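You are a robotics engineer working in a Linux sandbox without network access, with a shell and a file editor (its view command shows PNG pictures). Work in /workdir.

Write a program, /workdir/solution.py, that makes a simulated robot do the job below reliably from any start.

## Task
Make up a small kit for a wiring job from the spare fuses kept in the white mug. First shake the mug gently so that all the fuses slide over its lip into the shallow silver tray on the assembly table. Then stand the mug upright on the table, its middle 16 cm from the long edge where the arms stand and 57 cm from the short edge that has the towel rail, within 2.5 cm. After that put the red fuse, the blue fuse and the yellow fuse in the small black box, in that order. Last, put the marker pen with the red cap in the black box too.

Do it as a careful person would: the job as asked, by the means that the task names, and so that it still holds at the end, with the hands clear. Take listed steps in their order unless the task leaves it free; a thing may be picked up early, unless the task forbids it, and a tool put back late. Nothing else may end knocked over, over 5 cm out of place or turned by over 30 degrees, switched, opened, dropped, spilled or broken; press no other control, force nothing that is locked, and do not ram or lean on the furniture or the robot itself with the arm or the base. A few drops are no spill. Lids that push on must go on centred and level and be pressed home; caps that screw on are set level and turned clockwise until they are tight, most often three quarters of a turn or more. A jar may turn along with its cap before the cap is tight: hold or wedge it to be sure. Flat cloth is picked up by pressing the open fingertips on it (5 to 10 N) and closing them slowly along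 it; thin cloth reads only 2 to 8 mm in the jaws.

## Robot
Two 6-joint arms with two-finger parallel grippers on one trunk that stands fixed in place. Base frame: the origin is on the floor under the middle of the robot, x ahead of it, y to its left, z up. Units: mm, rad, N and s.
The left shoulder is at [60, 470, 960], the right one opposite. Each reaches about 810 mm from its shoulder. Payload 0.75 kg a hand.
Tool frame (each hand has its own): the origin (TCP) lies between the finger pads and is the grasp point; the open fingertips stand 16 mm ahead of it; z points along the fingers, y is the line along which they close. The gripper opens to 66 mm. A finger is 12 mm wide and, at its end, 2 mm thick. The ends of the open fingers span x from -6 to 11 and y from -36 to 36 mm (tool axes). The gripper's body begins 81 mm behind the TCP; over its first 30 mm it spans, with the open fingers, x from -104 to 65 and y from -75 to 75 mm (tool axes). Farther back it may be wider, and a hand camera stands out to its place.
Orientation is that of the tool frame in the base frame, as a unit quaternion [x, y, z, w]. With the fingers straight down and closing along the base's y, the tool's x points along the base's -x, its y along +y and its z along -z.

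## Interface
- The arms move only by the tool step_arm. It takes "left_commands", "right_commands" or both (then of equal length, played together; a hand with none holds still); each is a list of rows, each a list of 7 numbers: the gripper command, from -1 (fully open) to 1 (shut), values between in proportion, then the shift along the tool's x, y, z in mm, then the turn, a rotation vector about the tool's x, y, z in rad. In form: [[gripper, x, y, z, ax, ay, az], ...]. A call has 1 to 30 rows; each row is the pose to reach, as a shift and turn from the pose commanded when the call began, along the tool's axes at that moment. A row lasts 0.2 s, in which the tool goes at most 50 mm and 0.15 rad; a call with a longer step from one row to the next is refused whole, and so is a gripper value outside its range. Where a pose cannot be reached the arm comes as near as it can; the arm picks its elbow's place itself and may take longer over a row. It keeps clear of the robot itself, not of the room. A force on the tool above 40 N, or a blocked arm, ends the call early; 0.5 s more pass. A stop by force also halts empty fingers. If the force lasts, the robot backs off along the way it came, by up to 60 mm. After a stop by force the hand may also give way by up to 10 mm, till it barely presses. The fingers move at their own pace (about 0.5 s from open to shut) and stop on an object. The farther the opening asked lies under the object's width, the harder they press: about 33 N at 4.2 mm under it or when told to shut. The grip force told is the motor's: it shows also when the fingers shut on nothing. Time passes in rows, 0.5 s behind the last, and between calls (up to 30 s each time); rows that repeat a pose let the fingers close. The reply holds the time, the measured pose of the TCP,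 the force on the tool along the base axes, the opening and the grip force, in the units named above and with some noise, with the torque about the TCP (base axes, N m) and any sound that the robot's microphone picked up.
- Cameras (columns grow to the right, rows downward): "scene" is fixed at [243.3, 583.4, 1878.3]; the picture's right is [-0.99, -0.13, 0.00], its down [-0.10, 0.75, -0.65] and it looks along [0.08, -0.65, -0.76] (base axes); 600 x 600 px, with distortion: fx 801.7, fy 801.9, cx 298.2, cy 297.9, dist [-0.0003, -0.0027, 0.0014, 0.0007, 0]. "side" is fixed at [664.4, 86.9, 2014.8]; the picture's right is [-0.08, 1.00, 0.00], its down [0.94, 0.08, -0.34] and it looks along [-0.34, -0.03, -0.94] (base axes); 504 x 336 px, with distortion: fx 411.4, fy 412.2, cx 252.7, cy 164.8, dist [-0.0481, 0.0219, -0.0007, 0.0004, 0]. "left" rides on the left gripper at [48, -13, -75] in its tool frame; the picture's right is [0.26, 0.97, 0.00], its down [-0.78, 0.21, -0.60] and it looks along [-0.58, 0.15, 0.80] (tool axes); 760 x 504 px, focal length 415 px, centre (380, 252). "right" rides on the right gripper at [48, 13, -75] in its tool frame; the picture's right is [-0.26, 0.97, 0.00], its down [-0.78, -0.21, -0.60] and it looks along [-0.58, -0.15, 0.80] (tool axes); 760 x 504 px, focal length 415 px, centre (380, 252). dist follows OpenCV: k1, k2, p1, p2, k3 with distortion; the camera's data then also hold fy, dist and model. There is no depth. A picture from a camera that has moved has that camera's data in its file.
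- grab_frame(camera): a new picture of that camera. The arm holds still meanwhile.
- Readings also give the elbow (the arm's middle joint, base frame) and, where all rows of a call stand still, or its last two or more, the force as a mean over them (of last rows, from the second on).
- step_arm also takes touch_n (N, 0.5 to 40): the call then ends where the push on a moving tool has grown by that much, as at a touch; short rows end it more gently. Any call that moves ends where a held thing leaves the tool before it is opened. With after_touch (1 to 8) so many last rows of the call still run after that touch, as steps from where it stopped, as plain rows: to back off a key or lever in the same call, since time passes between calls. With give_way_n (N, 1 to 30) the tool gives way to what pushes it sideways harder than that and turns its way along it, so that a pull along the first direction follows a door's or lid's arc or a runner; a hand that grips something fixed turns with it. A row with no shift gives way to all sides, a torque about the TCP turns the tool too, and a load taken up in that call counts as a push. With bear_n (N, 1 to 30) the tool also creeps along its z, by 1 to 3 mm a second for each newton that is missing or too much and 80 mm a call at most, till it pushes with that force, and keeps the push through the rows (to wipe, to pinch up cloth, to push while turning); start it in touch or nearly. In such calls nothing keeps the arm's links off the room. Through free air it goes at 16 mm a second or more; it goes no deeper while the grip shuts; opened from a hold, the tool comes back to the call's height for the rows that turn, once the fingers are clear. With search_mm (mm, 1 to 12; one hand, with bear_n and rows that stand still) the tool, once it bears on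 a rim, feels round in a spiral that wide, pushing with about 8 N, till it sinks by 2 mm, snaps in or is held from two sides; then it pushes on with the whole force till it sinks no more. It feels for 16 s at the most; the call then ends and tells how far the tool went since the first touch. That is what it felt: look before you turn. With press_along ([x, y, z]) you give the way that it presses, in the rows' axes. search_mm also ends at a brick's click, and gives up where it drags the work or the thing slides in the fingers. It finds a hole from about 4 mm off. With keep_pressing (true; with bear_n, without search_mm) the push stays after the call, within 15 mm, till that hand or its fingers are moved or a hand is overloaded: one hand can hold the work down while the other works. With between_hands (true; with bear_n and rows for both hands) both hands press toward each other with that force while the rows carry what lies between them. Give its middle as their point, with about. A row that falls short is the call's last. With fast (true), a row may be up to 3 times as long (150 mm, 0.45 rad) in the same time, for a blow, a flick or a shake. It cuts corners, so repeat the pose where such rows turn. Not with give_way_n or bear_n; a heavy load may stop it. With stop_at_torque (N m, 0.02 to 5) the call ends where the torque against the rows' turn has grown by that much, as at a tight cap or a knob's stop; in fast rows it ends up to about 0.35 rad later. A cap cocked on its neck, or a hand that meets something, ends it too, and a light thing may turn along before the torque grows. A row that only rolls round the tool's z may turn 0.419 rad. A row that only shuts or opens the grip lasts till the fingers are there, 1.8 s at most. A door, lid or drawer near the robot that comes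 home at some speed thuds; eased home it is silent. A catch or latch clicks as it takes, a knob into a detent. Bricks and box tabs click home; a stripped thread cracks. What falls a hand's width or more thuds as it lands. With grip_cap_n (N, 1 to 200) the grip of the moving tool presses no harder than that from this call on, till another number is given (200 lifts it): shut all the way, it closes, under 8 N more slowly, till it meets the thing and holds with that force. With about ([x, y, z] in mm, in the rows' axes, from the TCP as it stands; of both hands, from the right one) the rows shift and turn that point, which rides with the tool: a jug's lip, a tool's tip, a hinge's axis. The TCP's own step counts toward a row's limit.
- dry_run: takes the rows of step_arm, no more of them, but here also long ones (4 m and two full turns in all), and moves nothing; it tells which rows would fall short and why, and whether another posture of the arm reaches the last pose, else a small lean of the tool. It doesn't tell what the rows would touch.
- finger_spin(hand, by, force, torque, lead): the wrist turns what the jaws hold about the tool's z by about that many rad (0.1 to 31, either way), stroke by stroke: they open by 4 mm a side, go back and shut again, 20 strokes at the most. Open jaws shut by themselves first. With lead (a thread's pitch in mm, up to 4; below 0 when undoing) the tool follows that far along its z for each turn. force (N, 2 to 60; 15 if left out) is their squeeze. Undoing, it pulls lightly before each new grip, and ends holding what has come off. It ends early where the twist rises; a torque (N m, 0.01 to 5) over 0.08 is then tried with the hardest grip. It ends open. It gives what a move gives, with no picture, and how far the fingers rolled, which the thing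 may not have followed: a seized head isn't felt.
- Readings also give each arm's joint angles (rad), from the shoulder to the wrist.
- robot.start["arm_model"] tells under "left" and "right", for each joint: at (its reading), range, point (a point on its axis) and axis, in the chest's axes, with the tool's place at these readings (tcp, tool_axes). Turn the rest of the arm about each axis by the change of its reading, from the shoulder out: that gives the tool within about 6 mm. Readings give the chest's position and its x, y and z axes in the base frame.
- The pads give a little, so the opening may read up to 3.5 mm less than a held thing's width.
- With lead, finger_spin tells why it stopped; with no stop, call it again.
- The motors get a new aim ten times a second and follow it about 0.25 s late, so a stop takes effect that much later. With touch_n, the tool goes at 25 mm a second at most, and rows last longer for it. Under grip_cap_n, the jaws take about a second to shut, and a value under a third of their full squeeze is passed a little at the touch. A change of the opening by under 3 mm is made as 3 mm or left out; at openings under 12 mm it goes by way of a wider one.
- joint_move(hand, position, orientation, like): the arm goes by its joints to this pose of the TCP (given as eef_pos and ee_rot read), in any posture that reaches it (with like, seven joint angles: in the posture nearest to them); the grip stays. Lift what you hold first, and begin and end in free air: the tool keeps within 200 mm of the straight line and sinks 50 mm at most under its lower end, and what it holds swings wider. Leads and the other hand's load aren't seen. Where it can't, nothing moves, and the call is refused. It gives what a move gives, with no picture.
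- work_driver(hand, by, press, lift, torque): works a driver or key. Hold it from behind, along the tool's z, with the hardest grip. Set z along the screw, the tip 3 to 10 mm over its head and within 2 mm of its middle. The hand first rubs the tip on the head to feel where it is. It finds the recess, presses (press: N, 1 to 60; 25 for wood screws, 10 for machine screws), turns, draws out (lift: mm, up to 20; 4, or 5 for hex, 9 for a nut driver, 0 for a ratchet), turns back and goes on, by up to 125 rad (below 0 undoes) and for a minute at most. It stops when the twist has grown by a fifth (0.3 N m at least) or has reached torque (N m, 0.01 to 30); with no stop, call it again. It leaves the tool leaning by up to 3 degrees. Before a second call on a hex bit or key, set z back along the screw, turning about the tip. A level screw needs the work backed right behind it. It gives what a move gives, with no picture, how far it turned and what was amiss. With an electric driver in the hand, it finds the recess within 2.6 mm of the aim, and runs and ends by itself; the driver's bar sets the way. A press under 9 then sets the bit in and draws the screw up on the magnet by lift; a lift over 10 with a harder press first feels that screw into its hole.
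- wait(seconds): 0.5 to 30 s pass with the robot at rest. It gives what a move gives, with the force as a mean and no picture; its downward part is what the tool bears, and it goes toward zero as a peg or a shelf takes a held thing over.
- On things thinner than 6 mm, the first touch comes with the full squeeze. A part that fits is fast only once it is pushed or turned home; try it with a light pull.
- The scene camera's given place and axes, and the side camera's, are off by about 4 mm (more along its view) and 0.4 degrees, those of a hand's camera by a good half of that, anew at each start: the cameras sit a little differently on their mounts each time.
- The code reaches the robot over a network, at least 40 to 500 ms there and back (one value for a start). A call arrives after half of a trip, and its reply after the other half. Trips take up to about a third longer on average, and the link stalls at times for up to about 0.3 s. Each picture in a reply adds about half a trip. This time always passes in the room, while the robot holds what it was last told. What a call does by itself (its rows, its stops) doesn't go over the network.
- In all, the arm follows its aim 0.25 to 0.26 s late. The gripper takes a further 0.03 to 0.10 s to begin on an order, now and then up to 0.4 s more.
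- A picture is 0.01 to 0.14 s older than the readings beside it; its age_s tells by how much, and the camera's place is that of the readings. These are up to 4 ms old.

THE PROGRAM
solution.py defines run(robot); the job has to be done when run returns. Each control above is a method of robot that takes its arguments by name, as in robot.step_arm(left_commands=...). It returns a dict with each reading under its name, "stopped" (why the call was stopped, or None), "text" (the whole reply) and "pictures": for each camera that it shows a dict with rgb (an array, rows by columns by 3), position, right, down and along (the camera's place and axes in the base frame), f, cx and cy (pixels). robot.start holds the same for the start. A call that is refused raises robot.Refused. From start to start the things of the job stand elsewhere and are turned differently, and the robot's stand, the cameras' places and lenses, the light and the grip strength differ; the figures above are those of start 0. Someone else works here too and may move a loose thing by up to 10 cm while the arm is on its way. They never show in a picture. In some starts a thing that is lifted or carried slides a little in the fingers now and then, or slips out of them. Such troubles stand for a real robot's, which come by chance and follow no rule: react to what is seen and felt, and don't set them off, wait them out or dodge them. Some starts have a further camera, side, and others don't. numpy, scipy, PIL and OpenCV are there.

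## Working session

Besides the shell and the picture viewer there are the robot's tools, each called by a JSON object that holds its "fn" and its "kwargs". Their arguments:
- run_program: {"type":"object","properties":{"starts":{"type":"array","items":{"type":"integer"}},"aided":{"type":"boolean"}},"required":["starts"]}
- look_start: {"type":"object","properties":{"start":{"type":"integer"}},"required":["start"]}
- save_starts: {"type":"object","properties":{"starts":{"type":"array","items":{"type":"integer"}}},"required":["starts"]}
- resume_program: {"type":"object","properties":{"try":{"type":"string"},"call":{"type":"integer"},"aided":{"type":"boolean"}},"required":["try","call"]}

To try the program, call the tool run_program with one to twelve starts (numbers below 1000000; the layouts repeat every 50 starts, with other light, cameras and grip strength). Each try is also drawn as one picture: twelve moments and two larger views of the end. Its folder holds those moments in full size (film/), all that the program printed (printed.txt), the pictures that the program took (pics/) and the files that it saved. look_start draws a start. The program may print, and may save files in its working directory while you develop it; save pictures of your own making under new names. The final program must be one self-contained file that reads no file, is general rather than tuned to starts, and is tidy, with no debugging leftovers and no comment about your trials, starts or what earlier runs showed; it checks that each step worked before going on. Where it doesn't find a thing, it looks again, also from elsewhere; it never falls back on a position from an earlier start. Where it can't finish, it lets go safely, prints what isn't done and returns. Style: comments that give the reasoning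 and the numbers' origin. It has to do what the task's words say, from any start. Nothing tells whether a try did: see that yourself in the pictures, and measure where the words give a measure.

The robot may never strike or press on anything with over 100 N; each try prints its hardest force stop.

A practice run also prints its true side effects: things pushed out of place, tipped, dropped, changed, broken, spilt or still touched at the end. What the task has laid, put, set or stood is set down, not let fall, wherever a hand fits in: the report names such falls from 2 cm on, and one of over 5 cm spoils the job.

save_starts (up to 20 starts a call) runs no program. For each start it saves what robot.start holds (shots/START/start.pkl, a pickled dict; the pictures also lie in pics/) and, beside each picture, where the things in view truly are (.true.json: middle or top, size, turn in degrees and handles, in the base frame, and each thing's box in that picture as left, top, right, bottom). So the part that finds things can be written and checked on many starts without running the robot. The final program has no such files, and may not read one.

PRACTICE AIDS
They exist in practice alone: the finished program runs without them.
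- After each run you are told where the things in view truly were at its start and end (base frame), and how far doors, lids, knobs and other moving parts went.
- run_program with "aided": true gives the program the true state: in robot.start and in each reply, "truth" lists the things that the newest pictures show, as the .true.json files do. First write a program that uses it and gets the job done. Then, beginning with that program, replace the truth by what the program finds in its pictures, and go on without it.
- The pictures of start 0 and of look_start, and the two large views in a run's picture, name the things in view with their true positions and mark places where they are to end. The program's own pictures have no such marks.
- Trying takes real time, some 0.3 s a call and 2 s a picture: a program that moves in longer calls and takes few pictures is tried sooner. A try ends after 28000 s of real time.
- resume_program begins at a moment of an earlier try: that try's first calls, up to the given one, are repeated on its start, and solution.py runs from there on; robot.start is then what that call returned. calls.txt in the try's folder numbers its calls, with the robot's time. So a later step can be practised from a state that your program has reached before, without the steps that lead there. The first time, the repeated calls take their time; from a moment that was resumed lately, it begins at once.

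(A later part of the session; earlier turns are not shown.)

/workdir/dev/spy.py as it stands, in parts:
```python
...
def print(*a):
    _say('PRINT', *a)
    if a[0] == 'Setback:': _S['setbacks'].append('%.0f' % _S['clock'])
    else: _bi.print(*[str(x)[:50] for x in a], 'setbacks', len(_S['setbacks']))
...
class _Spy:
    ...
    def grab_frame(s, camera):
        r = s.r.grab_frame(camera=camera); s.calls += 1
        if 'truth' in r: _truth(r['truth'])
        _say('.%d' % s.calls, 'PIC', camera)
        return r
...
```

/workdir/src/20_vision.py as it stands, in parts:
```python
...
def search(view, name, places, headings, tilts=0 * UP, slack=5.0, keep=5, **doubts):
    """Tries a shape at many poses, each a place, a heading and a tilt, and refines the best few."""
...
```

View /workdir/v/a.png

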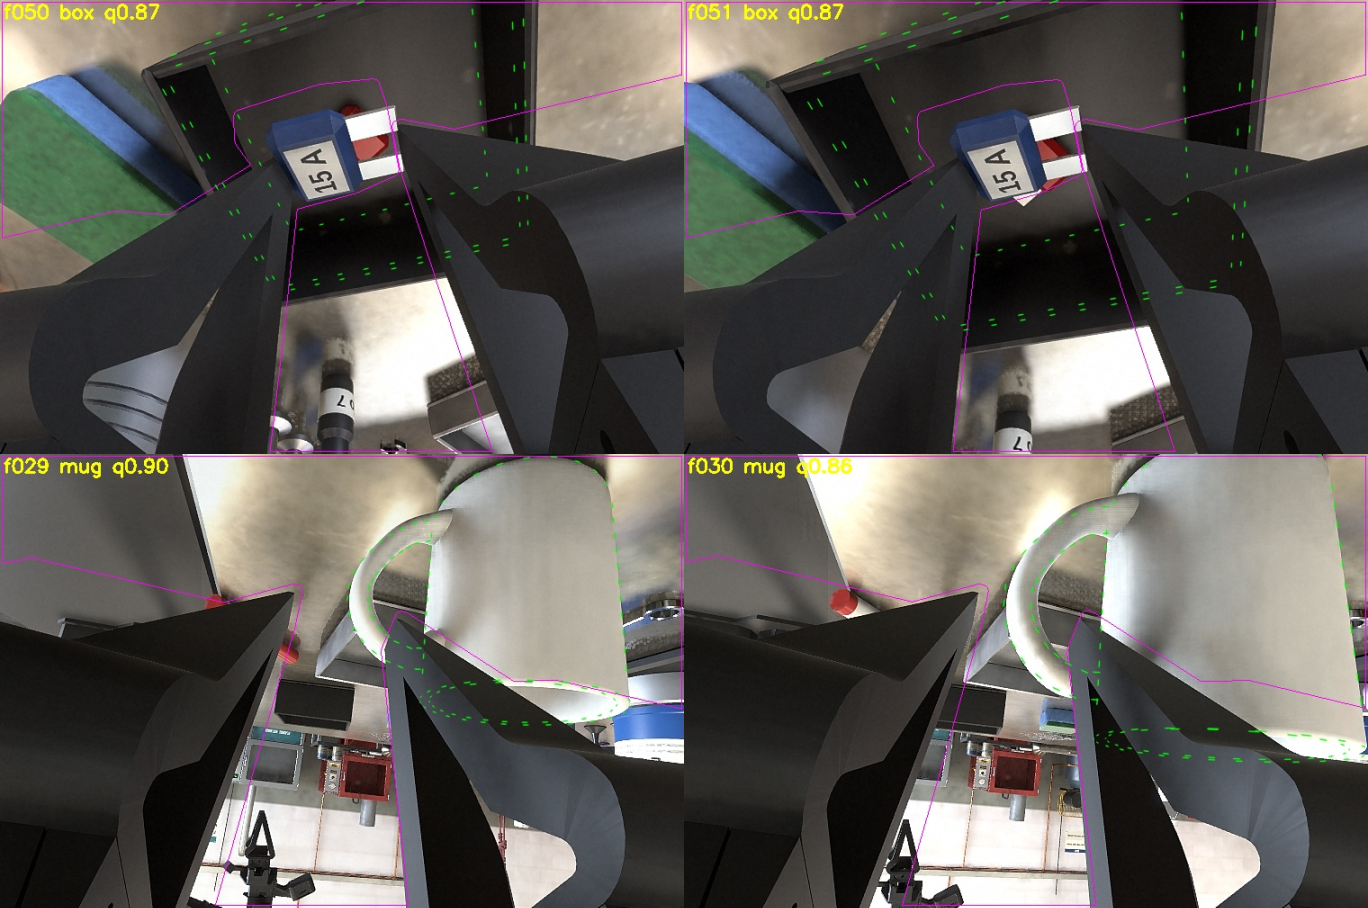

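```bash
cd /workdir && cat src/20_vision.py
```

```text
# ------------------------------------------------------------------------- matching outlines

# What a mark on a shape asks of its pixel: an edge, or a colour. A negative kind asks for its absence.
EDGE, DARK, WHITE, WARM, RED, BLUE, YELLOW = range(7)
FUSES = {"red fuse": RED, "blue fuse": BLUE, "yellow fuse": YELLOW}    # in the task's order
LOOSE = (*FUSES, "pen")                       # these may lie any way; the rest stand upright
BINS = 12                                     # edge directions are told apart in steps of 15 degrees
NEUTRAL, LIKELY = 0.4, 0.7                    # how well a mark fits on clutter, and on the true thing


class Fit(namedtuple("Fit", "place heading tilt quality seen score", defaults=(0 * UP, 0, 0, 0))):
    """A shape found in a view, with how well the marks in view fit (0 to 1), their share of all
    marks, and both as one score. The tilt (a rotation vector) is a fuse's or the pen's own; for a
    thing that stands on the table it is the camera's error."""

    @property
    def axes(self):
        return rot(self.tilt) @ rot(self.heading * UP)


def line(points, spacing=8.0, radius=0.0, facing=(0, 0, 0), kind=EDGE, weight=1.0):
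    """Marks along a polyline, as rows of point, tangent, facing, radius, kind and weight."""
    points = np.array(points, float)
    steps = length(np.diff(points, axis=0))
    ends = np.r_[0, np.cumsum(steps)]
    count = max(1, round(ends[-1] / spacing))
    marks = []
    for along in (np.arange(count) + 0.5) * ends[-1] / count:
        i = np.searchsorted(ends, along) - 1
        tangent = (points[i + 1] - points[i]) / steps[i]
        marks.append([*(points[i] + tangent * (along - ends[i])), *tangent, *facing, radius, kind, weight])
    return np.array(marks)


def tube(points, radius, spacing=8.0, **more):
    """Both outlines of a round bar."""
    return np.vstack([line(points, spacing, side * radius, **more) for side in (-1, 1)])


def ring(radius, height, count=24, outward=False, **more):
    """A level circle; one that faces outward shows on its near side only."""
    marks = line([radius * flat(a) + height * UP for a in np.linspace(0, 2 * np.pi, 5 * count + 1)],
                 2 * np.pi * radius / count, **more)
    marks[:, 6:8] = outward * marks[:, :2] / radius
    return marks


def open_box(size):
    """Rim, foot and floor edges of a tray; the lower ones show from one side only."""
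    marks = []
    for quarter in range(4):
        out, along = flat(quarter * np.pi / 2), flat((quarter + 1) * np.pi / 2)
        half = (abs(along) @ size / 2 - WALL) * along
        for inset, height, facing, weight in ((0, size[2], 0, 1), (WALL, size[2], 0, 1),
                                              (0, 0, 1, 0.5), (WALL, FLOOR, -1, 0.5)):
            middle = (abs(out) @ size / 2 - inset) * out + height * UP
            marks.append(line([middle - half, middle + half], 14, facing=facing * out, weight=weight))
    return np.vstack(marks)


def fuse_shape(colour):
    """The chamfered slab shows the outer outline of a round bar laid along its rim, with its colour
    just inside that and not outside. The label's edge shows on the face toward the camera."""
    x, y, _ = FUSE_BODY / 2 - 4.1
    rim = np.array([(x, y, 0), (x, -y, 0), (-x, -y, 0), (-x, y, 0), (x, y, 0)])
    marks = [line(rim, 2.5, 3.9), line(rim, 2.5, 2.2, kind=colour, weight=0.6), line(rim, 2.5, 5.5, kind=-colour, weight=0.6)]
    for face, x in ((UP, -11.8), (-UP, 4.1)):
        blade = [(x, 13, 0), (x, 10 + BLADE, 0), (x + 7.7, 10 + BLADE, 0), (x + 7.7, 13, 0)]
        marks += [line(rim + 4 * face + 0.5 * np.sign(rim), 4, facing=face, weight=0.5),
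                  line(blade[:2], 3, weight=0.5), line(blade[2:], 3, weight=0.5),
                  line(blade[1:3], 3, facing=UP), line(blade[1:3], 3, facing=-UP)]
    return np.vstack(marks)


def pen_shape():
    """From its +x end: the red cap, a black band, the white barrel and a short red plug."""
    bands = [line([(x, radius * np.sin(a), radius * np.cos(a)) for a in np.linspace(-1, 1, 7)], 4)
             for x, radius in ((67, 7.5), (21, 9), (17.5, 8.5), (-60, 8.3), (-67, 7))]
    return np.vstack([*bands, tube([(22, 0, 0), (64, 0, 0)], 9, 6), tube([(-60, 0, 0), (18, 0, 0)], 8.3, weight=0.7),
                      line([(25, 0, 8), (63, 0, 8)], kind=RED, weight=3),
                      tube([(26, 0, 0), (64, 0, 0)], 15, 20, kind=-RED),
                      line([(-64, 0, 7), (-63, 0, 7)], kind=RED, weight=2),
                      line([(-54, 0, 8), (14, 0, 8)], 12, kind=WHITE, weight=1.5)])


SHAPES = {
    **{name: fuse_shape(colour) for name, colour in FUSES.items()},
    "tray": open_box(TRAY_SIZE),
    "box": np.vstack([open_box(BOX_SIZE), ring(45, 50, 12, kind=DARK, weight=2)]),
    "mug": np.vstack([ring(39.5, 95), ring(35.3, 94.5, weight=0.5), ring(38, 2, outward=True),
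                      tube([(0, 0, 5), (0, 0, 85)], MUG_RADIUS, 7), tube(HANDLE, 4.5, 6),
                      line(HANDLE, kind=WHITE), ring(37, 94, 12, kind=WHITE, weight=2)]),
    "pen": pen_shape(),
    # The table lies toward +x of its long edge and toward -y of the short edge with the towel rail.
    # Its top is warmer in colour than the floor.
    "edge": line([(0, -500, 0), (0, 500, 0)]),
    "corner": np.vstack([line([(0, -200, 0), (0, 0, 0), (200, 0, 0)], 5),
                         line([(15, -200, 0), (15, -15, 0), (100, -15, 0)], 10, kind=WARM),
                         line([(-30, -200, 0), (-30, 15, 0), (25, 15, 0)], 10, kind=-WARM)]),
}


class View:
    """A picture with its camera, prepared for matching shapes against it."""

    def __init__(self, picture, hand=None):
        """`hand` is the TCP, the axes and the opening of the hand that carries the camera."""
        self.rgb = np.ascontiguousarray(picture["rgb"])
        self.eye = np.array(picture["position"], float)
        self.axes = np.array([picture["right"], picture["down"], picture["along"]], float)
        self.focal = np.array([picture["f"], picture.get("fy", picture["f"])], np.float32)
        self.middle = np.array([picture["cx"], picture["cy"]], np.float32)
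        if "dist" in picture:
            lens = np.vstack([np.c_[np.diag(self.focal), self.middle], UP])
            self.rgb = cv2.undistort(self.rgb, lens, np.array(picture["dist"], float))
        self.open = np.zeros(self.rgb.shape[:2], np.uint8)
        self.open[2:-2, 2:-2] = 1
        self.on_hand, self.pivot = bool(hand), hand[0] if hand else self.eye
        for finger in finger_corners(hand[2]) if hand else ():
            for i in range(3):
                self.cover(self.pivot + finger[i:i + 2].reshape(-1, 3) @ hand[1].T)
        # In logarithms, contrasts and colours don't depend on the brightness; 12 keeps grain down.
        self.logs = np.log(cv2.GaussianBlur(self.rgb.astype(np.float32), (0, 0), 0.8) + 12)
        self.gaps = self.edge_gaps()
        red, green, blue = np.moveaxis(self.logs, 2, 0)
        light = np.exp(self.logs.mean(axis=2)) - 12
        cast = max(np.median(blue - red), -0.1)    # the blue fuse is dull enough for it to matter
        self.colours = np.array([
            0 * light, ramp(light, 95, 55), ramp(light, 100, 160) * ramp(np.ptp(self.logs, axis=2), 0.45, 0.25),
            ramp(red - blue, -0.25, 0.5), ramp(red - green - abs(green - blue), 0.2, 0.65),
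            ramp(blue - red - cast, 0.14, 0.42), ramp(green - blue, 0.35, 0.8)])

    def pixels(self, points):
        seen = (points - self.eye) @ self.axes.T
        return seen[..., :2] / np.maximum(seen[..., 2:], 1) * self.focal + self.middle

    def on_level(self, pixels, height):
        """The points at this height that show at these pixels."""
        rays = np.c_[(pixels - self.middle) / self.focal, np.ones(len(pixels))] @ self.axes
        return self.eye + rays * (height - self.eye[2]) / np.minimum(rays[:, 2:], -1e-3)

    def level(self, tilt):
        """Takes a tilt error that a fit has shown out of the camera's pose."""
        self.eye, self.axes = self.pivot + rot(-tilt) @ (self.eye - self.pivot), self.axes @ rot(tilt)

    def cover(self, points, margin=5):
        """Marks the outline of these points as hidden."""
        hull = cv2.convexHull(np.clip(self.pixels(points), -8000, 8000).astype(np.int32))
        cv2.fillConvexPoly(self.open, hull, 0)
        cv2.polylines(self.open, [hull], True, 0, 2 * margin)

    def paint_over(self, colour, place):
        """Fills in a fuse's white label from its coloured border. From aside only an L of that shows,
        which is made whole by mirroring it through the middle of its longest chord."""
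        _, patches = cv2.connectedComponents((self.colours[colour] * self.open > 0.6).astype(np.uint8))
        pixels = np.argwhere(patches)[:, ::-1]
        pixels = pixels[length(self.on_level(pixels, place[2]) - place) < 28]
        if len(pixels):
            patch = patches[pixels[:, 1], pixels[:, 0]]
            hull = cv2.convexHull(pixels[patch == np.bincount(patch).argmax()])[:, 0]
            i, j = divmod(length(hull[:, None] - hull).argmax(), len(hull))
            whole = cv2.convexHull(np.vstack([hull, hull[i] + hull[j] - hull]))
            cv2.fillConvexPoly(self.colours[colour], whole if cv2.contourArea(whole) > 1.2 * cv2.contourArea(hull) else hull, 1)

    def edge_gaps(self):
        """For each direction, every pixel's distance to the nearest edge that runs that way."""
        slopes = [cv2.Sobel(self.logs, cv2.CV_32F, *order) for order in ((1, 0), (0, 1))]
        strength = np.hypot(*slopes)
        best = strength.argmax(axis=2)[..., None]
        dx, dy = ((1000 * np.take_along_axis(slope, best, 2)[..., 0]).astype(np.int16) for slope in slopes)
        level = 1000 * max(0.12, 2.5 * np.median(strength.max(axis=2)))    # well over the grain
        edges = (cv2.Canny(dx, dy, 0.6 * level, level, L2gradient=True) > 0) & (self.open > 0)
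        direction = np.arctan2(dx, -dy) * BINS / np.pi
        others = (~edges | (abs(wrap(direction - k, BINS)) > 1) for k in range(BINS))
        return np.array([cv2.distanceTransform(other.astype(np.uint8), cv2.DIST_L2, 3) for other in others])

    def match(self, marks, places, axes, slack, hidden=NEUTRAL):
        """For each pose, how well the marks fit to within `slack` mm, and the share of them in view.
        A mark that something else hides counts as `hidden`."""
        marks = marks.astype(np.float32)
        axes = (self.axes @ axes).astype(np.float32)
        at, tangent, facing = (np.moveaxis(axes @ marks[:, i:i + 3].T, 1, 0) for i in (0, 3, 6))
        origins = ((places - self.eye) @ self.axes.T).astype(np.float32)
        at = at + origins.T[..., None]
        shown = (facing * at).sum(axis=0) <= -0.2 * marks[:, 6:9].any(axis=1) * at[2]    # not edge-on
        kind, weight = marks[:, 10].astype(int), marks[:, 11] / marks[:, 11].sum()
        if marks[:, 9].any():    # move such marks from the bar's axis to where the line of sight grazes it
            radius = np.outer(-np.sign((axes[..., 2] * origins).sum(axis=1)), marks[:, 9])    # from below, sides swap
            side = np.cross(tangent, at, axis=0)
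            square = (side * side).sum(axis=0) + 1
            at = (at + np.cross(tangent, side, axis=0) * radius ** 2 / square
                  + side * radius * np.sqrt(np.maximum(1 - radius ** 2 / square, 0.1) / square))
        depth = np.maximum(at[2], 1)
        x, y = at[0] / depth, at[1] / depth
        rows, columns = self.open.shape
        u = np.clip(x * self.focal[0] + self.middle[0], 0, columns - 1).astype(int)
        v = np.clip(y * self.focal[1] + self.middle[1], 0, rows - 1).astype(int)
        seen = shown & (self.open[v, u] > 0) & (depth > 1)
        direction = np.arctan2(tangent[1] - y * tangent[2], tangent[0] - x * tangent[2])
        gap = self.gaps[np.rint(direction * BINS / np.pi).astype(int) % BINS, v, u]
        fit = np.where(kind == EDGE, 1 / (1 + (gap / (0.7 + slack * self.focal[0] / depth)) ** 2),
                       abs(self.colours[abs(kind), v, u] - (kind < 0)))
        return np.where(seen, fit, np.where(shown, hidden, NEUTRAL)) @ weight, seen @ weight

    def quality(self, marks, place, axes, slack):
        """The same for one pose, counting only the marks in view."""
        (fit,), (seen,) = self.match(marks, place[None], axes[None], slack)
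        return NEUTRAL + (fit - NEUTRAL) / max(seen, 0.1), seen


def climb(score, start, spread, slacks, count=400):
    """Cross-entropy search for the best score near `start`; `spread` holds the first steps as rows."""
    best = start
    for slack in slacks:
        tries = np.vstack([best, start + RANDOM.normal(size=(count, len(spread))) @ spread])
        elite = tries[np.argsort(-score(tries, slack))[:count // 6]]
        best, spread = elite[0], (elite - start) / np.sqrt(len(elite))
        start = elite.mean(axis=0)
    return best


def refine(view, name, guess, shift=10.0, turn=6 * DEGREE, lift=5.0, tilt=2.5 * DEGREE, room=None, rough=False):
    """Fits a shape near `guess`, which may be off by about the amounts given.

    A hand's camera is truly tilted about the TCP, which makes standing things seem to lean. That
    tilt is fitted along, and the place returned is where the TCP must read to be at the thing.
    Fuses and the pen may truly lean; a fuse stays within its `room`, and hardly higher than on
    another. A `rough` guess comes from a search: it is only climbed from, and counts as more
    likely to lie flat than to lean as guessed.
    """
    marks, loose, free = SHAPES[name], name in LOOSE, float(view.on_hand)
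    pivot, likely_tilt = guess.place if loose else view.pivot, 0 * UP if rough else guess.tilt
    hidden = NEUTRAL if rough and name not in FUSES else LIKELY    # else a partly hidden thing is drawn into view
    start = np.r_[pivot + rot(guess.tilt) @ (guess.place - pivot), guess.heading, guess.tilt[:2]]
    scales = np.array([shift, shift, free * lift, turn, free * tilt, free * tilt])
    spread = np.vstack([np.diag(np.minimum(scales * [1, 1, 1, 1, 1.5, 1.5], [3, 3, 2, 0.15, 0.25, 0.25])),
                        np.r_[free * 0.025 * (guess.place - view.eye), 0, 0, 0]])

    def unpack(tries):
        tilts = tries[:, 4:] @ np.eye(2, 3)
        places = tries[:, :3] if loose else pivot + turned(rot(-tilts), tries[:, :3] - pivot)
        return places, tilts, rot(tilts) @ rot(tries[:, 3:4] * UP)

    def score(tries, slack):
        places, tilts, axes = unpack(tries)
        errors = np.c_[(places - guess.place) / [shift, shift, lift], (tries[:, 3] - guess.heading) / turn,
                       length(tilts - likely_tilt) / tilt * (not (rough and name in FUSES))]
        doubt = np.log1p(errors ** 2 / 2).sum(axis=1)
        if name in FUSES:    # most rest squarely on a face, and some on an edge
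            lean = np.arccos(abs(axes[:, 2]).max(axis=1).clip(0, 1))
            doubt += 2.5 * ramp(lean, 2 * DEGREE, 12 * DEGREE) + 1.25 * (abs(axes[:, 2, 2]) < 0.7)
        if room:
            corners = places[:, None] + outline(name) @ np.swapaxes(axes, 1, 2)
            height = corners[..., 2].min(axis=1) - (room.middle[2] - room.half[2])
            doubt += np.maximum([gap(room, corners).max(axis=1) - 5, -height - 1, (height - FUSE_BODY[2]) / 3], 0).sum(axis=0)
        return view.match(marks, tries[:, :3], axes, slack, hidden)[0] - 0.012 * doubt

    tries = start[None] if rough else start + RANDOM.normal(size=(2000, 6)) * scales
    slacks = np.geomspace(3, 0.5, 16 if free else 8) * (0.5 if name in FUSES else 1)
    tries = tries[np.argsort(-score(tries, slacks[0]))[:4]]
    tries[-1] = start
    tops = np.array([climb(score, one, spread, slacks) for one in tries])
    best = tops[[score(tops, 2 * slacks[-1]).argmax()]]
    places, tilts, axes = unpack(best)
    quality, seen = view.quality(marks, best[0, :3], axes[0], 2 * slacks[-1])
    if name in FUSES:    # they differ in nothing but colour
        quality = min(quality, 0.4 + view.quality(marks[marks[:, 10] > 0], best[0, :3], axes[0], 1)[0])
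    return Fit(places[0], best[0, 3], tilts[0], quality, seen, score(best, 2 * slacks[-1])[0])


def search(view, name, places, headings, tilts=0 * UP, slack=5.0, keep=5, **doubts):
    """Tries a shape at many poses, each a place, a heading and a tilt, and refines the best few."""
    tries = np.c_[places, headings, np.broadcast_to(tilts, places.shape)]
    for step, share in ((5 if len(tries) > 8000 else 1, 0.08), (1, 0.3)):
        scores = [view.match(SHAPES[name][::step], part[:, :3], rot(part[:, 4:]) @ rot(part[:, 3:4] * UP), slack)[0]
                  for part in np.array_split(tries, len(tries) // 2000 + 1)]
        tries = tries[np.argsort(-np.concatenate(scores))[:max(200, int(share * len(tries)))]]
    fits = []
    while len(tries) and len(fits) < keep:
        guess = Fit(tries[0, :3], tries[0, 3], tries[0, 4:])
        fits.append(refine(view, name, guess, 30, 30 * DEGREE, rough=True, **doubts))
        apart = tries - tries[0]
        tries = tries[(length(apart[:, :2]) > 14) | (abs(wrap(apart[:, 3])) > 0.3) | (length(apart[:, 4:]) > 0.3)]
    return max(fits, key=lambda fit: fit.score)


def find_fuse(view, name, room):
    """The fuse of this colour that rests on the floor of `room`, if its colour shows there at all."""
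    floor, (rows, columns) = room.middle[2] - room.half[2], view.open.shape
    pixels = grid(range(0, columns, 3), range(0, rows, 3)).astype(int)
    points = view.on_level(pixels, floor + FUSE_BODY[2])
    colour = (view.colours[FUSES[name]] * view.open)[pixels[:, 1], pixels[:, 0]] * (gap(room, points) < 15)
    strongest = np.argsort(-colour)[:600]
    points, colour = points[strongest], np.maximum(colour[strongest] - 0.4, 0)
    if colour.sum() < 1:
        return None
    near = length(points[:, None] - points) < 20
    middle = np.average(points, axis=0, weights=colour * near[(near @ colour).argmax()])
    view.paint_over(FUSES[name], middle)
    fits = []
    for lean, ways in ((0, 1), (30, 6), (60, 8), (90, 10)):    # from lying flat to standing on edge
        x, y, heading, way = grid(range(-8, 9, 4), range(-8, 9, 4), range(0, 360, 20), np.arange(ways) * 360 / ways).T
        tilts = lean * DEGREE * flat(way * DEGREE)
        lowest = ((rot(tilts) @ rot(np.outer(heading * DEGREE, UP)))[:, 2] @ outline(name).T).min(axis=1, keepdims=True)
        places = view.on_level(view.pixels(middle[None]), floor - lowest) + np.c_[x, y, 0 * x]
        fits.append(search(view, name, places, heading * DEGREE, tilts, 1.5, 3, lift=3.0, tilt=6 * DEGREE, room=room))
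    return max((fit for fit in fits if fit.seen > 0.3), key=lambda fit: fit.score, default=None)


def find_long_edge(view):
    """The table's near edge. The stand has edges along it, but no straight metre lies farther out."""
    tries = grid(np.arange(150, 520, 2), [0], [TABLE], np.arange(-10, 10, 0.25) * DEGREE)
    fit, seen = view.match(SHAPES["edge"], tries[:, :3], rot(tries[:, 3:] * UP), 1.5)
    quality = NEUTRAL + (fit - NEUTRAL) / np.maximum(seen, 0.4)
    quality *= abs(tries[:, 3] - tries[quality.argmax(), 3]) < 0.8 * DEGREE    # they are all parallel
    outermost = tries[quality > 0.72 * quality.max(), 0].max()
    best = np.argmax(quality * (tries[:, 0] > outermost - 12))
    return Fit(tries[best, :3], tries[best, 3], quality=quality[best])


def mount_error(picture, tcp, axes, opening):
    """How far the fingers show from where they should (tool axes), and the score of that fit."""
    marks = []
    for tip, root in finger_corners(opening)[:, :2]:
        marks += [line([tip[0], tip[1]], 2), line([tip[0], root[0]], 4), line([tip[2], root[2]], 4)]
    view, marks = View(picture), np.vstack(marks)

    def score(shifts, slack):
        fit = view.match(marks, tcp + shifts @ axes.T, np.tile(axes, (len(shifts), 1, 1)), slack)[0]
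        return fit - 0.001 * length(shifts) ** 2

    shift = climb(score, np.zeros(3), 2.5 * np.eye(3), np.geomspace(2, 0.2, 10))
    return shift, score(shift[None], 0.3)[0]
```

```bash
cd /workdir && cat src/10_geometry.py; cat dev/rl.py
```

```text
# ---------------------------------------------------------------------------------- geometry

UP = np.array([0.0, 0.0, 1.0])
DEGREE = np.pi / 180
RANDOM = np.random.default_rng(0)

TABLE = 920.0                                 # height of the table's top
TRAY_SIZE = np.array([160.0, 110.0, 30.0])
BOX_SIZE = np.array([130.0, 120.0, 55.0])
WALL, FLOOR = 3.5, 4.0                        # thickness, in both the tray and the box
MUG_RADIUS, MUG_HEIGHT = 39.0, 95.0
PEN_SIZE = np.array([135.0, 18.0, 18.0])
FUSE_BODY = np.array([29.0, 20.0, 8.0])       # the two blades stand out along its +y
BLADE = 12.0
# Centre line of the mug's handle, which defines the mug's +x.
HANDLE = np.array([(r, 0, z) for r, z in (
    (40, 79.5), (48, 80.3), (56, 78), (63.3, 73.3), (68.7, 66.6), (71.7, 58.5), (72, 50),
    (69.6, 42), (65.6, 35.2), (61, 29), (55.5, 23.2), (48.6, 18), (40, 14.5))])

# A box with its upright edges rounded by `radius`. Coming nearer than `margin` costs, and a touch
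# costs `weight`. Throughout the planning, a cost of 1 is a blemish and one of 10 is a real risk.
Solid = namedtuple("Solid", "middle half margin weight radius axes", defaults=(0, 0, 0, np.eye(3)))


def rot(vector):
    """Rotation matrices of rotation vectors."""
    return Rotation.from_rotvec(vector).as_matrix()


def rotvec(matrix):
    return Rotation.from_matrix(matrix).as_rotvec()


def flat(angle):
    """Level unit vectors with these headings."""
    return np.stack([np.cos(angle), np.sin(angle), 0.0 * angle], axis=-1)


def heading_of(vector):
    return np.arctan2(vector[..., 1], vector[..., 0])


def length(vector):
    return np.linalg.norm(vector, axis=-1)


def ramp(value, low, high):
    """0 at `low`, 1 at `high`, and constant beyond."""
    return np.clip((value - low) / (high - low), 0, 1)


def wrap(angle, period=2 * np.pi):
    return (angle + period / 2) % period - period / 2


def grid(*axes):
    """All combinations of the values, one to a row."""
    return np.stack(np.meshgrid(*axes, indexing="ij"), -1).reshape(-1, len(axes)).astype(float)


def turned(axes, vectors):
    """Each vector turned by its own matrix."""
    return (axes @ np.asarray(vectors, float)[..., None])[..., 0]


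def tool_axes(heading, pitch):
    """A tool that points along `heading`, `pitch` under the horizon, and closes level."""
    return rot(np.multiply.outer(heading, UP)) @ rot(np.multiply.outer(np.pi / 2 + pitch, [0, 1, 0]))


def gap(solid, points):
    """Distance of points from a solid, negative inside."""
    x, y, z = np.moveaxis(abs((points - np.float32(solid.middle)) @ np.float32(solid.axes)) - np.float32(solid.half), -1, 0)
    across = np.hypot(np.maximum(x, 0), np.maximum(y, 0)) + np.minimum(np.maximum(x, y), 0) - solid.radius
    return np.hypot(np.maximum(across, 0), np.maximum(z, 0)) + np.minimum(np.maximum(across, z), 0)


def outline(name):
    """Points on the surface of a thing, in its own frame."""
    if name == "mug":
        return np.array([MUG_RADIUS * flat(a) + z * UP for a in np.arange(12) * np.pi / 6 for z in (0, 48, 95)])
    if name == "pen":
        return np.array([(x, 8.5 * np.sin(a), 8.5 * np.cos(a)) for x in np.linspace(-67, 67, 12) for a in np.arange(6) * np.pi / 3])
    if name == "box":
        return grid((-0.5, 0.5), (-0.5, 0.5), (0, 1)) * BOX_SIZE
    if name == "tray":    # a level cut through it
        return grid(np.linspace(-0.5, 0.5, 11), np.linspace(-0.5, 0.5, 8), [0.4]) * TRAY_SIZE
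    return np.vstack([grid((-1, 0, 1), (-1, 0, 1), (-1, 1)) * FUSE_BODY / 2, grid((-11.5, 0, 11.5), [10 + BLADE], (-4, 4))])


def finger_corners(opening, depths=(0, 42, 58, 72)):
    """Corners of the wedge-shaped fingers at these depths from the tip: [finger, depth, corner, xyz]."""
    sections = []
    for depth in depths:
        back, front = -2.5 - 0.19 * depth, np.interp(depth, (0, 42, 58, 72), (8.9, 17.7, 31, 33))
        inner, outer = 0.04 * depth, 1.2 + 0.37 * min(depth, 64)
        sections.append([[x, opening / 2 + y, 16 - depth]
                         for x, y in ((back, inner), (front, inner), (front, outer), (back, outer))])
    return np.array([sections, sections]) * [[[[1, -1, 1]]], [[[1, 1, 1]]]]
from lib import *
def fits(run):
    png=None
    try: L=pickle.load(open(f'/workdir/runs/{run}/fits.pkl','rb'))
    except Exception: L=[]
    for e in L:
        if e['png'] is not None: png=e['png']
        e['png']=png; e['things']={n:Fit(*x) for n,x in e['things'].items()}; e['fit']=Fit(*e['fit']); e['run']=run
        yield e
def view(e):
    rgb=cv2.imdecode(e['png'],1)
    v=View(dict(rgb=rgb,position=e['eye'],right=e['axes'][0],down=e['axes'][1],along=e['axes'][2],f=e['focal'][0],fy=e['focal'][1],cx=e['middle'][0],cy=e['middle'][1]))
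    v.open=np.unpackbits(e['open'])[:v.open.size].reshape(v.open.shape).copy(); v.pivot,v.on_hand=e['pivot'],e['on_hand']; v.gaps=v.edge_gaps()
    return v
```

```bash
cd /workdir && cat > dev/t_press.py <<'E'
import glob,re,numpy as np,sys
rows=[]
for f in sorted(glob.glob('/workdir/runs/02[3-9]_start*/log.txt')+glob.glob('/workdir/runs/03*_start*/log.txt')):
    seq=[];what=None
    for l in open(f):
        m=re.search(r'steer (left|right) (\w+( fuse)?) ',l)
        if m: what=m.group(2)
        if 'steer =' in l: seq=[]; on=True; continue
        m=re.search(r'\.(\d+) ([lr]) +(\d+) \[([^\]]+)\] F \[([^\]]+)\]',l)
        if m: seq.append((np.array(m.group(4).split(),float),np.array(m.group(5).split(),float)))
        m=re.search(r'press = *(-?[\d.]+)',l)
        if m and what:
            rows.append((f.split('/')[-2],l.split()[0],what,float(m.group(1)),seq)); seq=[]
import collections
by=collections.defaultdict(list)
for run,t,what,short,seq in rows:
    if what=='mug' or len(seq)<3 or len(seq)>25: continue
    z=np.array([p[2] for p,_ in seq]); fz=np.array([F[2] for _,F in seq])
    free=fz[z>z.min()+14]
    by[what.split()[-1]].append((free.max() if len(free) else 0,fz.max(),run,t,short,fz.astype(int).tolist(),(z-z.min()).round().astype(int).tolist()))
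for k,v in by.items():
    print(k,len(v),'free max pct',np.percentile([x[0] for x in v],[50,90,99,100]),'all max',np.percentile([x[1] for x in v],[50,75,90,99,100]))
    for x in sorted(v,key=lambda x:-x[0])[:6]: print('  F',x[2:])
    for x in sorted(v,key=lambda x:-x[1])[:6]: print('  A',x[2:])
E
python dev/t_press.py; cat dev/resume.py dev/x2.py; grep -n "" runs/028_start44/calls.txt | sed -n 76,88p | cut -c1-120
```

```text
fuse 202 free max pct [3. 7. 8. 8.] all max [10.   14.   16.   21.99 22.  ]
  F ('026_start22', '186.7', -0.5, [-4, 8, 7, 7, 8], [25, 19, 14, 7, 0])
  F ('026_start26', '163.4', 2.1, [-5, 8, 8, -2, 7, -6], [21, 19, 9, 1, 0, 1])
  F ('028_start44', '604.8', 8.0, [8, 5, 5, 7, 6, 6, 19, 20, 22, -3], [32, 28, 20, 12, 5, 0, 0, 0, 0, 1])
  F ('028_start45', '176.3', 2.6, [7, 8, 5, 6, 13, -4], [23, 21, 11, 6, 0, 1])
  F ('026_start15', '182.8', 2.9, [2, 7, 7, 7, 10, -4], [27, 15, 10, 7, 0, 1])
  F ('026_start16', '460.6', 3.8, [6, 7, 7, 6, 12, 16, 16, -5], [23, 15, 8, 2, 0, 0, 0, 1])
  A ('027_start22', '198.8', 8.4, [4, -4, 1, 7, 7, 10, 17, 21, 22, 7], [30, 27, 18, 14, 5, 1, 0, 0, 0, 1])
  A ('028_start37', '191.9', 27.6, [13, 18, 16, 22, 2], [1, 0, 0, 0, 1])
  A ('028_start44', '604.8', 8.0, [8, 5, 5, 7, 6, 6, 19, 20, 22, -3], [32, 28, 20, 12, 5, 0, 0, 0, 0, 1])
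  A ('028_start43', '255.0', 7.2, [-4, -1, -4, 4, 16, 19, 21, -3], [18, 8, 8, 0, 0, 0, 0, 0])
  A ('028_start44', '497.1', 7.8, [3, 6, 5, 6, 14, 18, 18, 20, -4], [16, 9, 5, 3, 0, 0, 0, 0, 1])
  A ('024_start34', '805.4', 10.2, [0, 7, 5, 16, 18, 19, 2], [12, 5, 0, 2, 2, 2, 3])
box 150 free max pct [ 7.    8.    9.51 10.  ] all max [15.   20.75 28.   34.51 39.  ]
  F ('026_start16', '497.9', 2.8, [4, 7, 10, 10, 7, 7, 7, 8, 8, 18, -8], [58, 53, 47, 39, 29, 24, 18, 11, 5, 0, 2])
  F ('028_start52', '882.8', 0.6, [6, 9, 9, 9, 10, 6, 6, 6, 7, 8], [62, 54, 48, 42, 34, 25, 20, 12, 7, 0])
  F ('027_start22', '290.3', 3.3, [8, 7, 9, 8, 8, 8, 8, 8, 3, 10, 12, 17, -5], [59, 52, 46, 38, 32, 25, 17, 11, 3, 1, 0, 0, 0])
  F ('028_start39', '319.1', 3.3, [7, 9, 8, 8, 7, 8, 8, 8, 7, 13, 18, -7], [60, 54, 48, 43, 35, 29, 23, 16, 10, 5, 0, 1])
  F ('028_start45', '493.6', 1.3, [8, 5, 7, 9, 7, 7, 7, 7, 8, 7, 7], [63, 57, 51, 44, 37, 31, 24, 19, 12, 3, 0])
  F ('028_start46', '584.2', 2.3, [7, 7, 7, 6, 9, 7, 6, 7, 8, 8, 14, 16, 22, 2], [64, 57, 52, 45, 38, 31, 24, 17, 12, 4, 1, 1, 0, 0])
  A ('026_start24', '614.8', 57.2, [9, 15, 19, 20, 31, 35, 39, -7], [8, 2, 2, 1, 0, 0, 0, 1])
  A ('027_start22', '405.4', 9.3, [7, 6, 7, 7, 7, 7, 8, 8, 13, 27, 29, 35, -2], [52, 45, 38, 30, 25, 18, 11, 3, 0, 0, 0, 0, 1])
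  A ('026_start24', '221.5', 7.0, [4, 7, 8, 7, 7, 7, 6, 7, 9, 26, 31, 34, -2], [54, 50, 42, 35, 27, 21, 14, 7, 0, 0, 0, 0, 0])
  A ('027_start32', '672.7', 8.9, [7, 6, 7, 4, 6, 6, 6, 9, 15, 15, 25, 29, 33, -3], [52, 46, 37, 33, 26, 19, 11, 5, 4, 3, 1, 0, 0, 1])
  A ('027_start33', '429.1', 5.9, [6, 5, 6, 5, 5, 6, 6, 6, 5, 12, 27, 31, 33, 0], [58, 51, 46, 39, 33, 27, 21, 13, 7, 2, 0, 0, 0, 1])
  A ('026_start24', '755.1', 48.6, [6, 6, 5, 16, 27, 28, 32, -5], [17, 9, 4, 0, 0, 0, 0, 1])
tray 12 free max pct [ 6.    7.9  10.67 11.  ] all max [ 8.5  10.5  20.1  21.89 22.  ]
  F ('027_start32', '274.3', 6.0, [7, 8, 7, 11, 6, 9, 18, 20, 22, -4], [32, 30, 22, 16, 7, 2, 0, 0, 0, 0])
  F ('026_start15', '208.9', 3.0, [8, 7, 6, 5, 6, 6, 8, 3], [36, 31, 24, 16, 10, 8, 1, 0])
  F ('024_start34', '1206.7', 4.9, [2, 5, 6, 6, 7, 5, 2, 11, 10, 12, 1], [29, 26, 25, 23, 15, 7, 4, 0, 0, 0, 1])
  F ('027_start32', '353.0', 4.0, [2, 3, 7, 7, 6, 7, 10, 10, 11, 14, 20, 21, -2], [33, 29, 27, 24, 16, 10, 7, 6, 4, 1, 0, 0, 1])
  F ('027_start40', '161.7', 1.0, [7, 7, 6, 5], [20, 9, 1, 0])
  F ('026_start84', '2334.4', 4.2, [2, 2, 4, 2, 3, 6, 6, 6, 7, 10, 10, -1], [32, 30, 30, 25, 17, 15, 9, 3, 0, 0, 0, 0])
  A ('027_start32', '274.3', 6.0, [7, 8, 7, 11, 6, 9, 18, 20, 22, -4], [32, 30, 22, 16, 7, 2, 0, 0, 0, 0])
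  A ('027_start32', '353.0', 4.0, [2, 3, 7, 7, 6, 7, 10, 10, 11, 14, 20, 21, -2], [33, 29, 27, 24, 16, 10, 7, 6, 4, 1, 0, 0, 1])
  A ('024_start34', '1206.7', 4.9, [2, 5, 6, 6, 7, 5, 2, 11, 10, 12, 1], [29, 26, 25, 23, 15, 7, 4, 0, 0, 0, 1])
  A ('026_start84', '2334.4', 4.2, [2, 2, 4, 2, 3, 6, 6, 6, 7, 10, 10, -1], [32, 30, 30, 25, 17, 15, 9, 3, 0, 0, 0, 0])
  A ('026_start84', '2247.5', 16.8, [5, 6, 6, 6, 7, 9, -3], [16, 11, 1, 0, 0, 0, 0])
  A ('027_start67', '354.9', 3.2, [4, 6, 6, 4, 6, 5, 5, 7, 9, 1], [34, 29, 22, 16, 14, 11, 5, 1, 0, 1])
pen 45 free max pct [6. 7. 7. 7.] all max [11.   18.   20.   22.56 23.  ]
  F ('025_start34', '957.6', -0.6, [6, 7, 6, 6, 11], [24, 19, 12, 8, 0])
  F ('026_start15', '517.9', 1.2, [7, 7, 7, 7, 7], [25, 19, 12, 5, 0])
  F ('026_start22', '468.2', 3.6, [6, 6, 7, 6, 6, 18, 19, 20, 4], [25, 21, 14, 7, 4, 0, 0, 0, 0])
  F ('026_start23', '408.9', -2.8, [4, 7, 6, 1, 6, 5], [32, 26, 21, 14, 11, 0])
  F ('026_start25', '489.0', 0.5, [6, 7, 7, 7, 9], [25, 19, 12, 5, 0])
  F ('026_start26', '448.4', 0.8, [7, 7, 8, 6, 6], [26, 20, 12, 6, 0])
  A ('028_start42', '495.5', 5.9, [3, 6, 6, 6, 15, 19, 23, -2], [18, 14, 7, 1, 0, 0, 0, 1])
  A ('027_start22', '559.2', 4.1, [-2, 7, 7, 7, 18, 19, 22, 0], [20, 15, 12, 3, 0, 0, 0, 0])
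  A ('026_start84', '4189.4', 17.8, [-1, 1, 6, 18, 18, 21, 7], [12, 10, 1, 0, 0, 0, 1])
  A ('027_start29', '657.8', 5.3, [-1, 6, 6, 5, 17, 19, 21, 0], [20, 14, 7, 0, 0, 0, 0, 0])
  A ('026_start22', '468.2', 3.6, [6, 6, 7, 6, 6, 18, 19, 20, 4], [25, 21, 14, 7, 4, 0, 0, 0, 0])
  A ('026_start84', '3907.0', 9.4, [-5, 7, 5, 8, 18, 20, 20, -4], [17, 10, 5, 0, 0, 0, 0, 2])

# ---- resume helper
def _pseudo(robot, g):
    class P: arms = []
    _S['job'] = P
    r = robot.wait(seconds=0.5); st = dict(r); st['pictures'] = {}
    for c in ('scene', 'left', 'right'):
        x = robot.grab_frame(camera=c); st['pictures'][c] = x['pictures'][c]
        if 'truth' in x: _truth(x['truth']); st['truth'] = x['truth']
    st.setdefault('chest position', robot.start.get('chest position'))
    p = P(); p.start = st; p.Refused = robot.Refused; p.step_arm = robot.step_arm; p.grab_frame = robot.grab_frame
    return p
def _fuses(job):
    job.robot.grab_frame(camera='scene'); return [(o['centre'], o['yaw'], o['tilt']) for o in _S['T']['fuses']]
def run(robot):
    p = _pseudo(robot, 1); job = Job(_Spy(p)); job.right.opening = job.right.width
    for a in job.arms: a.aim = a.at + lead(a.at, np.zeros(6))
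    try:
        job.right.line(job.right.place + 60 * UP, job.right.axes, 8)
        job.things["edge"] = max(map(find_long_edge, job.fixed_views()), key=lambda fit: fit.quality)
        job.survey("mug", "tray", "box", "pen")
        for name in LOOSE:
            ok = job.persist(partial(job.box_up, name), 12); _bi.print(name, ok, _S['clock'], job.setbacks)
            if not ok: break
        job.persist(job.clear_away, goes=3)
    finally: _pk.dump(_S['log'], open('fits.pkl', 'wb'))
76:76 184.2 s step_arm
77:77 184.6 s grab_frame
78:78 187.6 s step_arm
79:79 189.3 s step_arm
80:80 191.2 s step_arm
81:81 192.9 s step_arm
82:82 194.5 s step_arm
83:83 196.4 s step_arm
84:84 198.3 s step_arm
85:85 200.0 s step_arm
86:86 203.6 s step_arm
87:87 205.3 s step_arm
88:88 209.1 s step_arm
```

```bash
cd /workdir && cat >> dev/t_press.py <<'E'
print('mug')
v=[]
for run,t,what,short,seq in rows:
    if what!='mug': continue
    seq=seq[-12:]
    z=np.array([p[2] for p,_ in seq]); fz=np.array([F[2] for _,F in seq])
    v.append((fz.max(),run,t,short,fz.astype(int).tolist(),(z-z.min()).round().astype(int).tolist()))
print(len(v),np.percentile([x[0] for x in v],[50,75,90,99,100]))
for x in sorted(v,key=lambda x:-x[0])[:12]: print(x[1:])
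E
python dev/t_press.py | sed -n '/^mug/,$p'
cat > dev/x3.py <<'E'
def run(robot):
    for k in range(1):
        for c in ('left', 'scene'):
            x = robot.grab_frame(camera=c)
        _bi.print([ (o.get('name'), o.get('middle') or o.get('centre'), o.get('turn', o.get('yaw'))) for o in x['truth'] if 'mug' in str(o.get('name'))])
E
cat src/*.py dev/spy.py dev/resume.py dev/x3.py > solution.py; sed -n 1,60p dev/spy.py
```

```text
mug
85 [ 7.   13.   17.6  22.32 24.  ]
('028_start45', '106.7', 7.3, [-5, 3, 4, 5, 5, 10, 10, 11, 18, 23, 24, -7], [33, 27, 20, 14, 8, 6, 4, 3, 0, 1, 0, 1])
('026_start26', '98.7', 5.9, [4, 4, 4, 4, 4, 4, 9, 10, 15, 20, 22, -6], [64, 33, 26, 21, 12, 10, 5, 3, 0, 0, 0, 2])
('027_start24', '119.5', 7.1, [-3, 3, 3, 4, 5, 6, 10, 10, 17, 22, 22, -6], [58, 33, 27, 18, 13, 9, 4, 2, 0, 0, 0, 4])
('027_start35', '125.3', 7.5, [4, 4, 4, 4, 4, 9, 9, 11, 18, 20, 22, -6], [30, 24, 17, 12, 6, 4, 2, 1, 0, 0, 0, 1])
('028_start36', '111.9', 6.8, [1, 4, 1, 4, 5, 5, 8, 10, 17, 20, 22, -8], [65, 33, 26, 21, 12, 8, 4, 3, 0, 0, 0, 1])
('026_start40', '179.8', 7.8, [3, 3, 4, 4, 4, 5, 9, 9, 15, 18, 20, -6], [35, 30, 22, 18, 11, 6, 2, 1, 0, 0, 0, 0])
('028_start48', '106.1', 7.6, [3, 4, 4, 7, 8, 6, 9, 10, 15, 17, 20, -7], [23, 18, 11, 9, 8, 6, 2, 0, 0, 0, 0, 1])
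('027_start40', '97.5', 8.1, [-12, 1, 2, 4, 4, 4, 4, 6, 14, 17, 19, -8], [83, 47, 34, 27, 20, 12, 6, 2, 0, 0, 0, 1])
('028_start37', '118.7', 6.8, [-2, 4, 4, 4, 6, 8, 7, 11, 13, 17, 18, -9], [33, 24, 21, 14, 8, 6, 5, 4, 0, 0, 0, 1])
('026_start21', '111.4', 6.9, [2, 2, 4, 5, 5, 6, 7, 10, 13, 15, 17, -10], [28, 23, 20, 11, 5, 4, 3, 2, 0, 0, 0, 0])
('027_start77', '104.2', 4.4, [2, 3, 3, 3, 3, 6, 11, 9, 14, 16, 17, -9], [59, 33, 27, 19, 14, 11, 7, 4, 0, 0, 0, 2])
('028_start41', '120.0', 7.8, [3, 1, 4, 4, 2, 5, 4, 8, 12, 15, 17, -10], [36, 28, 24, 17, 11, 7, 4, 3, 0, 0, 0, 2])


# ======================= DEV ONLY =======================
import pickle as _pk, time as _tm, builtins as _bi, traceback as _tb
np.set_printoptions(precision=1, suppress=True, linewidth=250)
_S = dict(T={}, depth=0, clock=0, n=0, log=[], txt=None, setbacks=[], ind=0)
def _say(*a):
    if _S['txt'] is None: _S['txt'] = open('log.txt', 'w')
    _bi.print('%6.1f' % _S['clock'], ' ' * _S['ind'], *a, file=_S['txt'], flush=True)
def print(*a):
    _say('PRINT', *a)
    if a[0] == 'Setback:': _S['setbacks'].append('%.0f' % _S['clock'])
    else: _bi.print(*[str(x)[:50] for x in a], 'setbacks', len(_S['setbacks']))
def _truth(items):
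    T = _S['T']; fs = []
    for o in items:
        n = o['name'] if o['name'] != 'parts tray' else ('tray' if o['size'][2] < 40 else 'box')
        n = 'pen' if n == 'marker pen' else n
        if n == 'fuse': fs.append(o); continue
        if n in ('tray', 'box', 'pen', 'mug') and n in T and n not in [a.held for a in _S['job'].arms] and n not in _S.get('was', ()):
            if np.abs(np.subtract(T[n]['centre'], o['centre'])).max() > 3: _say('MOVED', n, T[n]['centre'], T[n]['yaw'], '->', o['centre'], o['yaw'], o['tilt'])
        T[n] = o
    T['fuses'] = fs; _S['was'] = [a.held for a in _S['job'].arms] if 'job' in _S else []
def _true_fit(n, near=None):
    T = _S['T']
    if n == 'corner' and 'assembly table' in T:
        top = T['assembly table']['top']; return Fit(np.array([top[0] - 412, top[1] + 923, 920.]), 0.), 0
    if n in FUSES:
        if not T.get('fuses'): return None
        c = near.place + 6 * near.axes[:, 1]; o = min(T['fuses'], key=lambda o: length(o['centre'] - c))
        return Fit(np.array(o['centre']) - 6 * near.axes[:, 1], np.radians(o['yaw'])), o['tilt']
    if n not in T: return None
    o = T[n]; a = np.radians(o['yaw']); c = np.array(o['centre'], float)
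    if n == 'mug': c -= 19 * flat(a)
    return Fit(np.array([c[0], c[1], c[2] if n == 'pen' else c[2] - o['size'][2] / 2]), a), o['tilt']
class _Spy:
    def __init__(s, r): s.r = r; s.start = r.start; s.Refused = r.Refused; s.calls = 0
    def step_arm(s, **k):
        r = s.r.step_arm(**k); _S['clock'] = r['clock']; s.calls += 1
        h = 'left' if 'left_commands' in k else 'right'
        extra = [l for l in r['text'].split('\n') if not l.startswith(('left', 'right', 'chest', 'clock', 'stopped', 'truth'))]
        _say('.%d' % s.calls, h[0], len(k[h + '_commands']), np.array(r[h + '_eef_pos']), 'F', np.round(r[h + '_contact_force']), 'w', r[h + '_width'], r[h + '_grasp_force'], 'J', np.round(np.array(r[h + '_joint angles'])[[1, 3, 5]] * 100).astype(int), (r['stopped'] or '')[:60], extra or '')
        return r
    def grab_frame(s, camera):
        r = s.r.grab_frame(camera=camera); s.calls += 1
        if 'truth' in r: _truth(r['truth'])
        _say('.%d' % s.calls, 'PIC', camera)
        return r
def _draw(view, name, fit, path):
    im = np.ascontiguousarray(view.rgb[..., ::-1]).copy()
    cs, _ = cv2.findContours(view.open, cv2.RETR_LIST, cv2.CHAIN_APPROX_SIMPLE); cv2.drawContours(im, cs, -1, (255, 0, 255), 1)
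    R = fit.axes; o = fit.place if name in LOOSE else view.pivot + rot(fit.tilt) @ (fit.place - view.pivot)
    for m in SHAPES[name]:
        P = o + R @ m[:3]; t = R @ m[3:6]; c = P - view.eye
        if (R @ m[6:9]) @ c > 0 or m[10]: continue
        s = np.cross(t, c); d = length(s); s /= d; r = m[9]
        P = P + np.cross(t, s) * r * r / d + s * r * np.sqrt(max(0, 1 - r * r / d / d))
        if (P - view.eye) @ view.axes[2] < 5: continue
        a, b = (np.clip(view.pixels(np.array([P - 1.2 * t, P + 1.2 * t])) - 0.5, -3000, 3000) * 16).astype(int)
        cv2.line(im, tuple(a), tuple(b), (0, 255, 0), 1, cv2.LINE_AA, 4)
```

{"fn": "resume_program", "kwargs": {"try": "028_start44", "call": 83, "aided": true}}

```text
start 44: the program ran to its end; ended at 198 s after 2 calls; force stops 0; side effects: none; picture: runs/029_start44/film.png
truly, at the start (base frame, mm): mug middle [362.0, 180.0, 967.0], turned -180.0 degrees; parts tray middle [381.0, -13.0, 935.0], turned 87.0 degrees; assembly table top [632.0, -173.0, 920.0], turned -90.0 degrees; fuse middle [382.0, 168.0, 931.0], turned -90.0 degrees; parts tray middle [354.0, -308.0, 947.0], turned -80.0 degrees; fuse middle [382.0, 193.0, 936.0], turned -90.0 degrees; fuse middle [382.0, 195.0, 943.0], turned -98.0 degrees; marker pen middle [256.0, -40.0, 929.0], turned -55.0 degrees; sponge middle [535.0, -350.0, 936.0]; spanner middle [525.0, 70.0, 923.0], turned -86.0 degrees; fitted oil filter middle [650.0, 40.0, 1028.0], turned -90.0 degrees; test port plug middle [650.0, 125.0, 973.0], turned -90.0 degrees; fuel injector middle [525.0, -120.0, 995.0], turned -90.0 degrees; piston middle [620.0, -230.0, 972.0], turned -70.0 degrees
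truly, at the end (base frame, mm): mug middle [363.0, 171.0, 967.0], turned -168.0 degrees; parts tray middle [381.0, -13.0, 935.0], turned 87.0 degrees; assembly table top [632.0, -173.0, 920.0], turned -90.0 degrees; fuse middle [385.0, 163.0, 931.0], turned -78.0 degrees; parts tray middle [354.0, -308.0, 947.0], turned -80.0 degrees; fuse middle [380.0, 187.0, 936.0], turned -78.0 degrees; fuse middle [380.0, 189.0, 943.0], turned -86.0 degrees; marker pen middle [256.0, -40.0, 929.0], turned -55.0 degrees; spanner middle [525.0, 70.0, 923.0], turned -86.0 degrees; test port plug middle [650.0, 125.0, 973.0], turned -90.0 degrees; sponge middle [535.0, -350.0, 936.0]; fuel injector middle [525.0, -120.0, 995.0], turned -90.0 degrees; fitted oil filter middle [650.0, 40.0, 1028.0], turned -90.0 degrees; radiator cap middle [520.0, 485.0, 935.0], turned -10.0 degrees; tappet middle [615.0, -50.0, 947.0], turned -90.0 degrees; tappet middle [611.0, -95.0, 947.0], turned -90.0 degrees
truly, parts that move: cap tester pump handle turns from 0 (shut) to 35 (open) degrees: -0 at the start, -0 to -0 on the way, -0 at the end; cap tester bleed button slides from 0 (shut) to 6 (open) mm: -0 at the start, -0 to -0 on the way, -0 at the end; ring filer crank turns from 0 (shut) to 360 (open) degrees: 0 at the start, 0 to 0 on the way, 0 at the end
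[('mug', [363.0, 171.0, 967.0], -168.0)]
```

```bash
cd /workdir && ls runs/029_start44/pics; cp runs/029_start44/pics/*left.png v/a.png 2>/dev/null || cp $(ls runs/029_start44/pics/*left*.png | tail -1) v/a.png
```

```text
109_left.json
109_left.png
110_scene.json
110_scene.png
```

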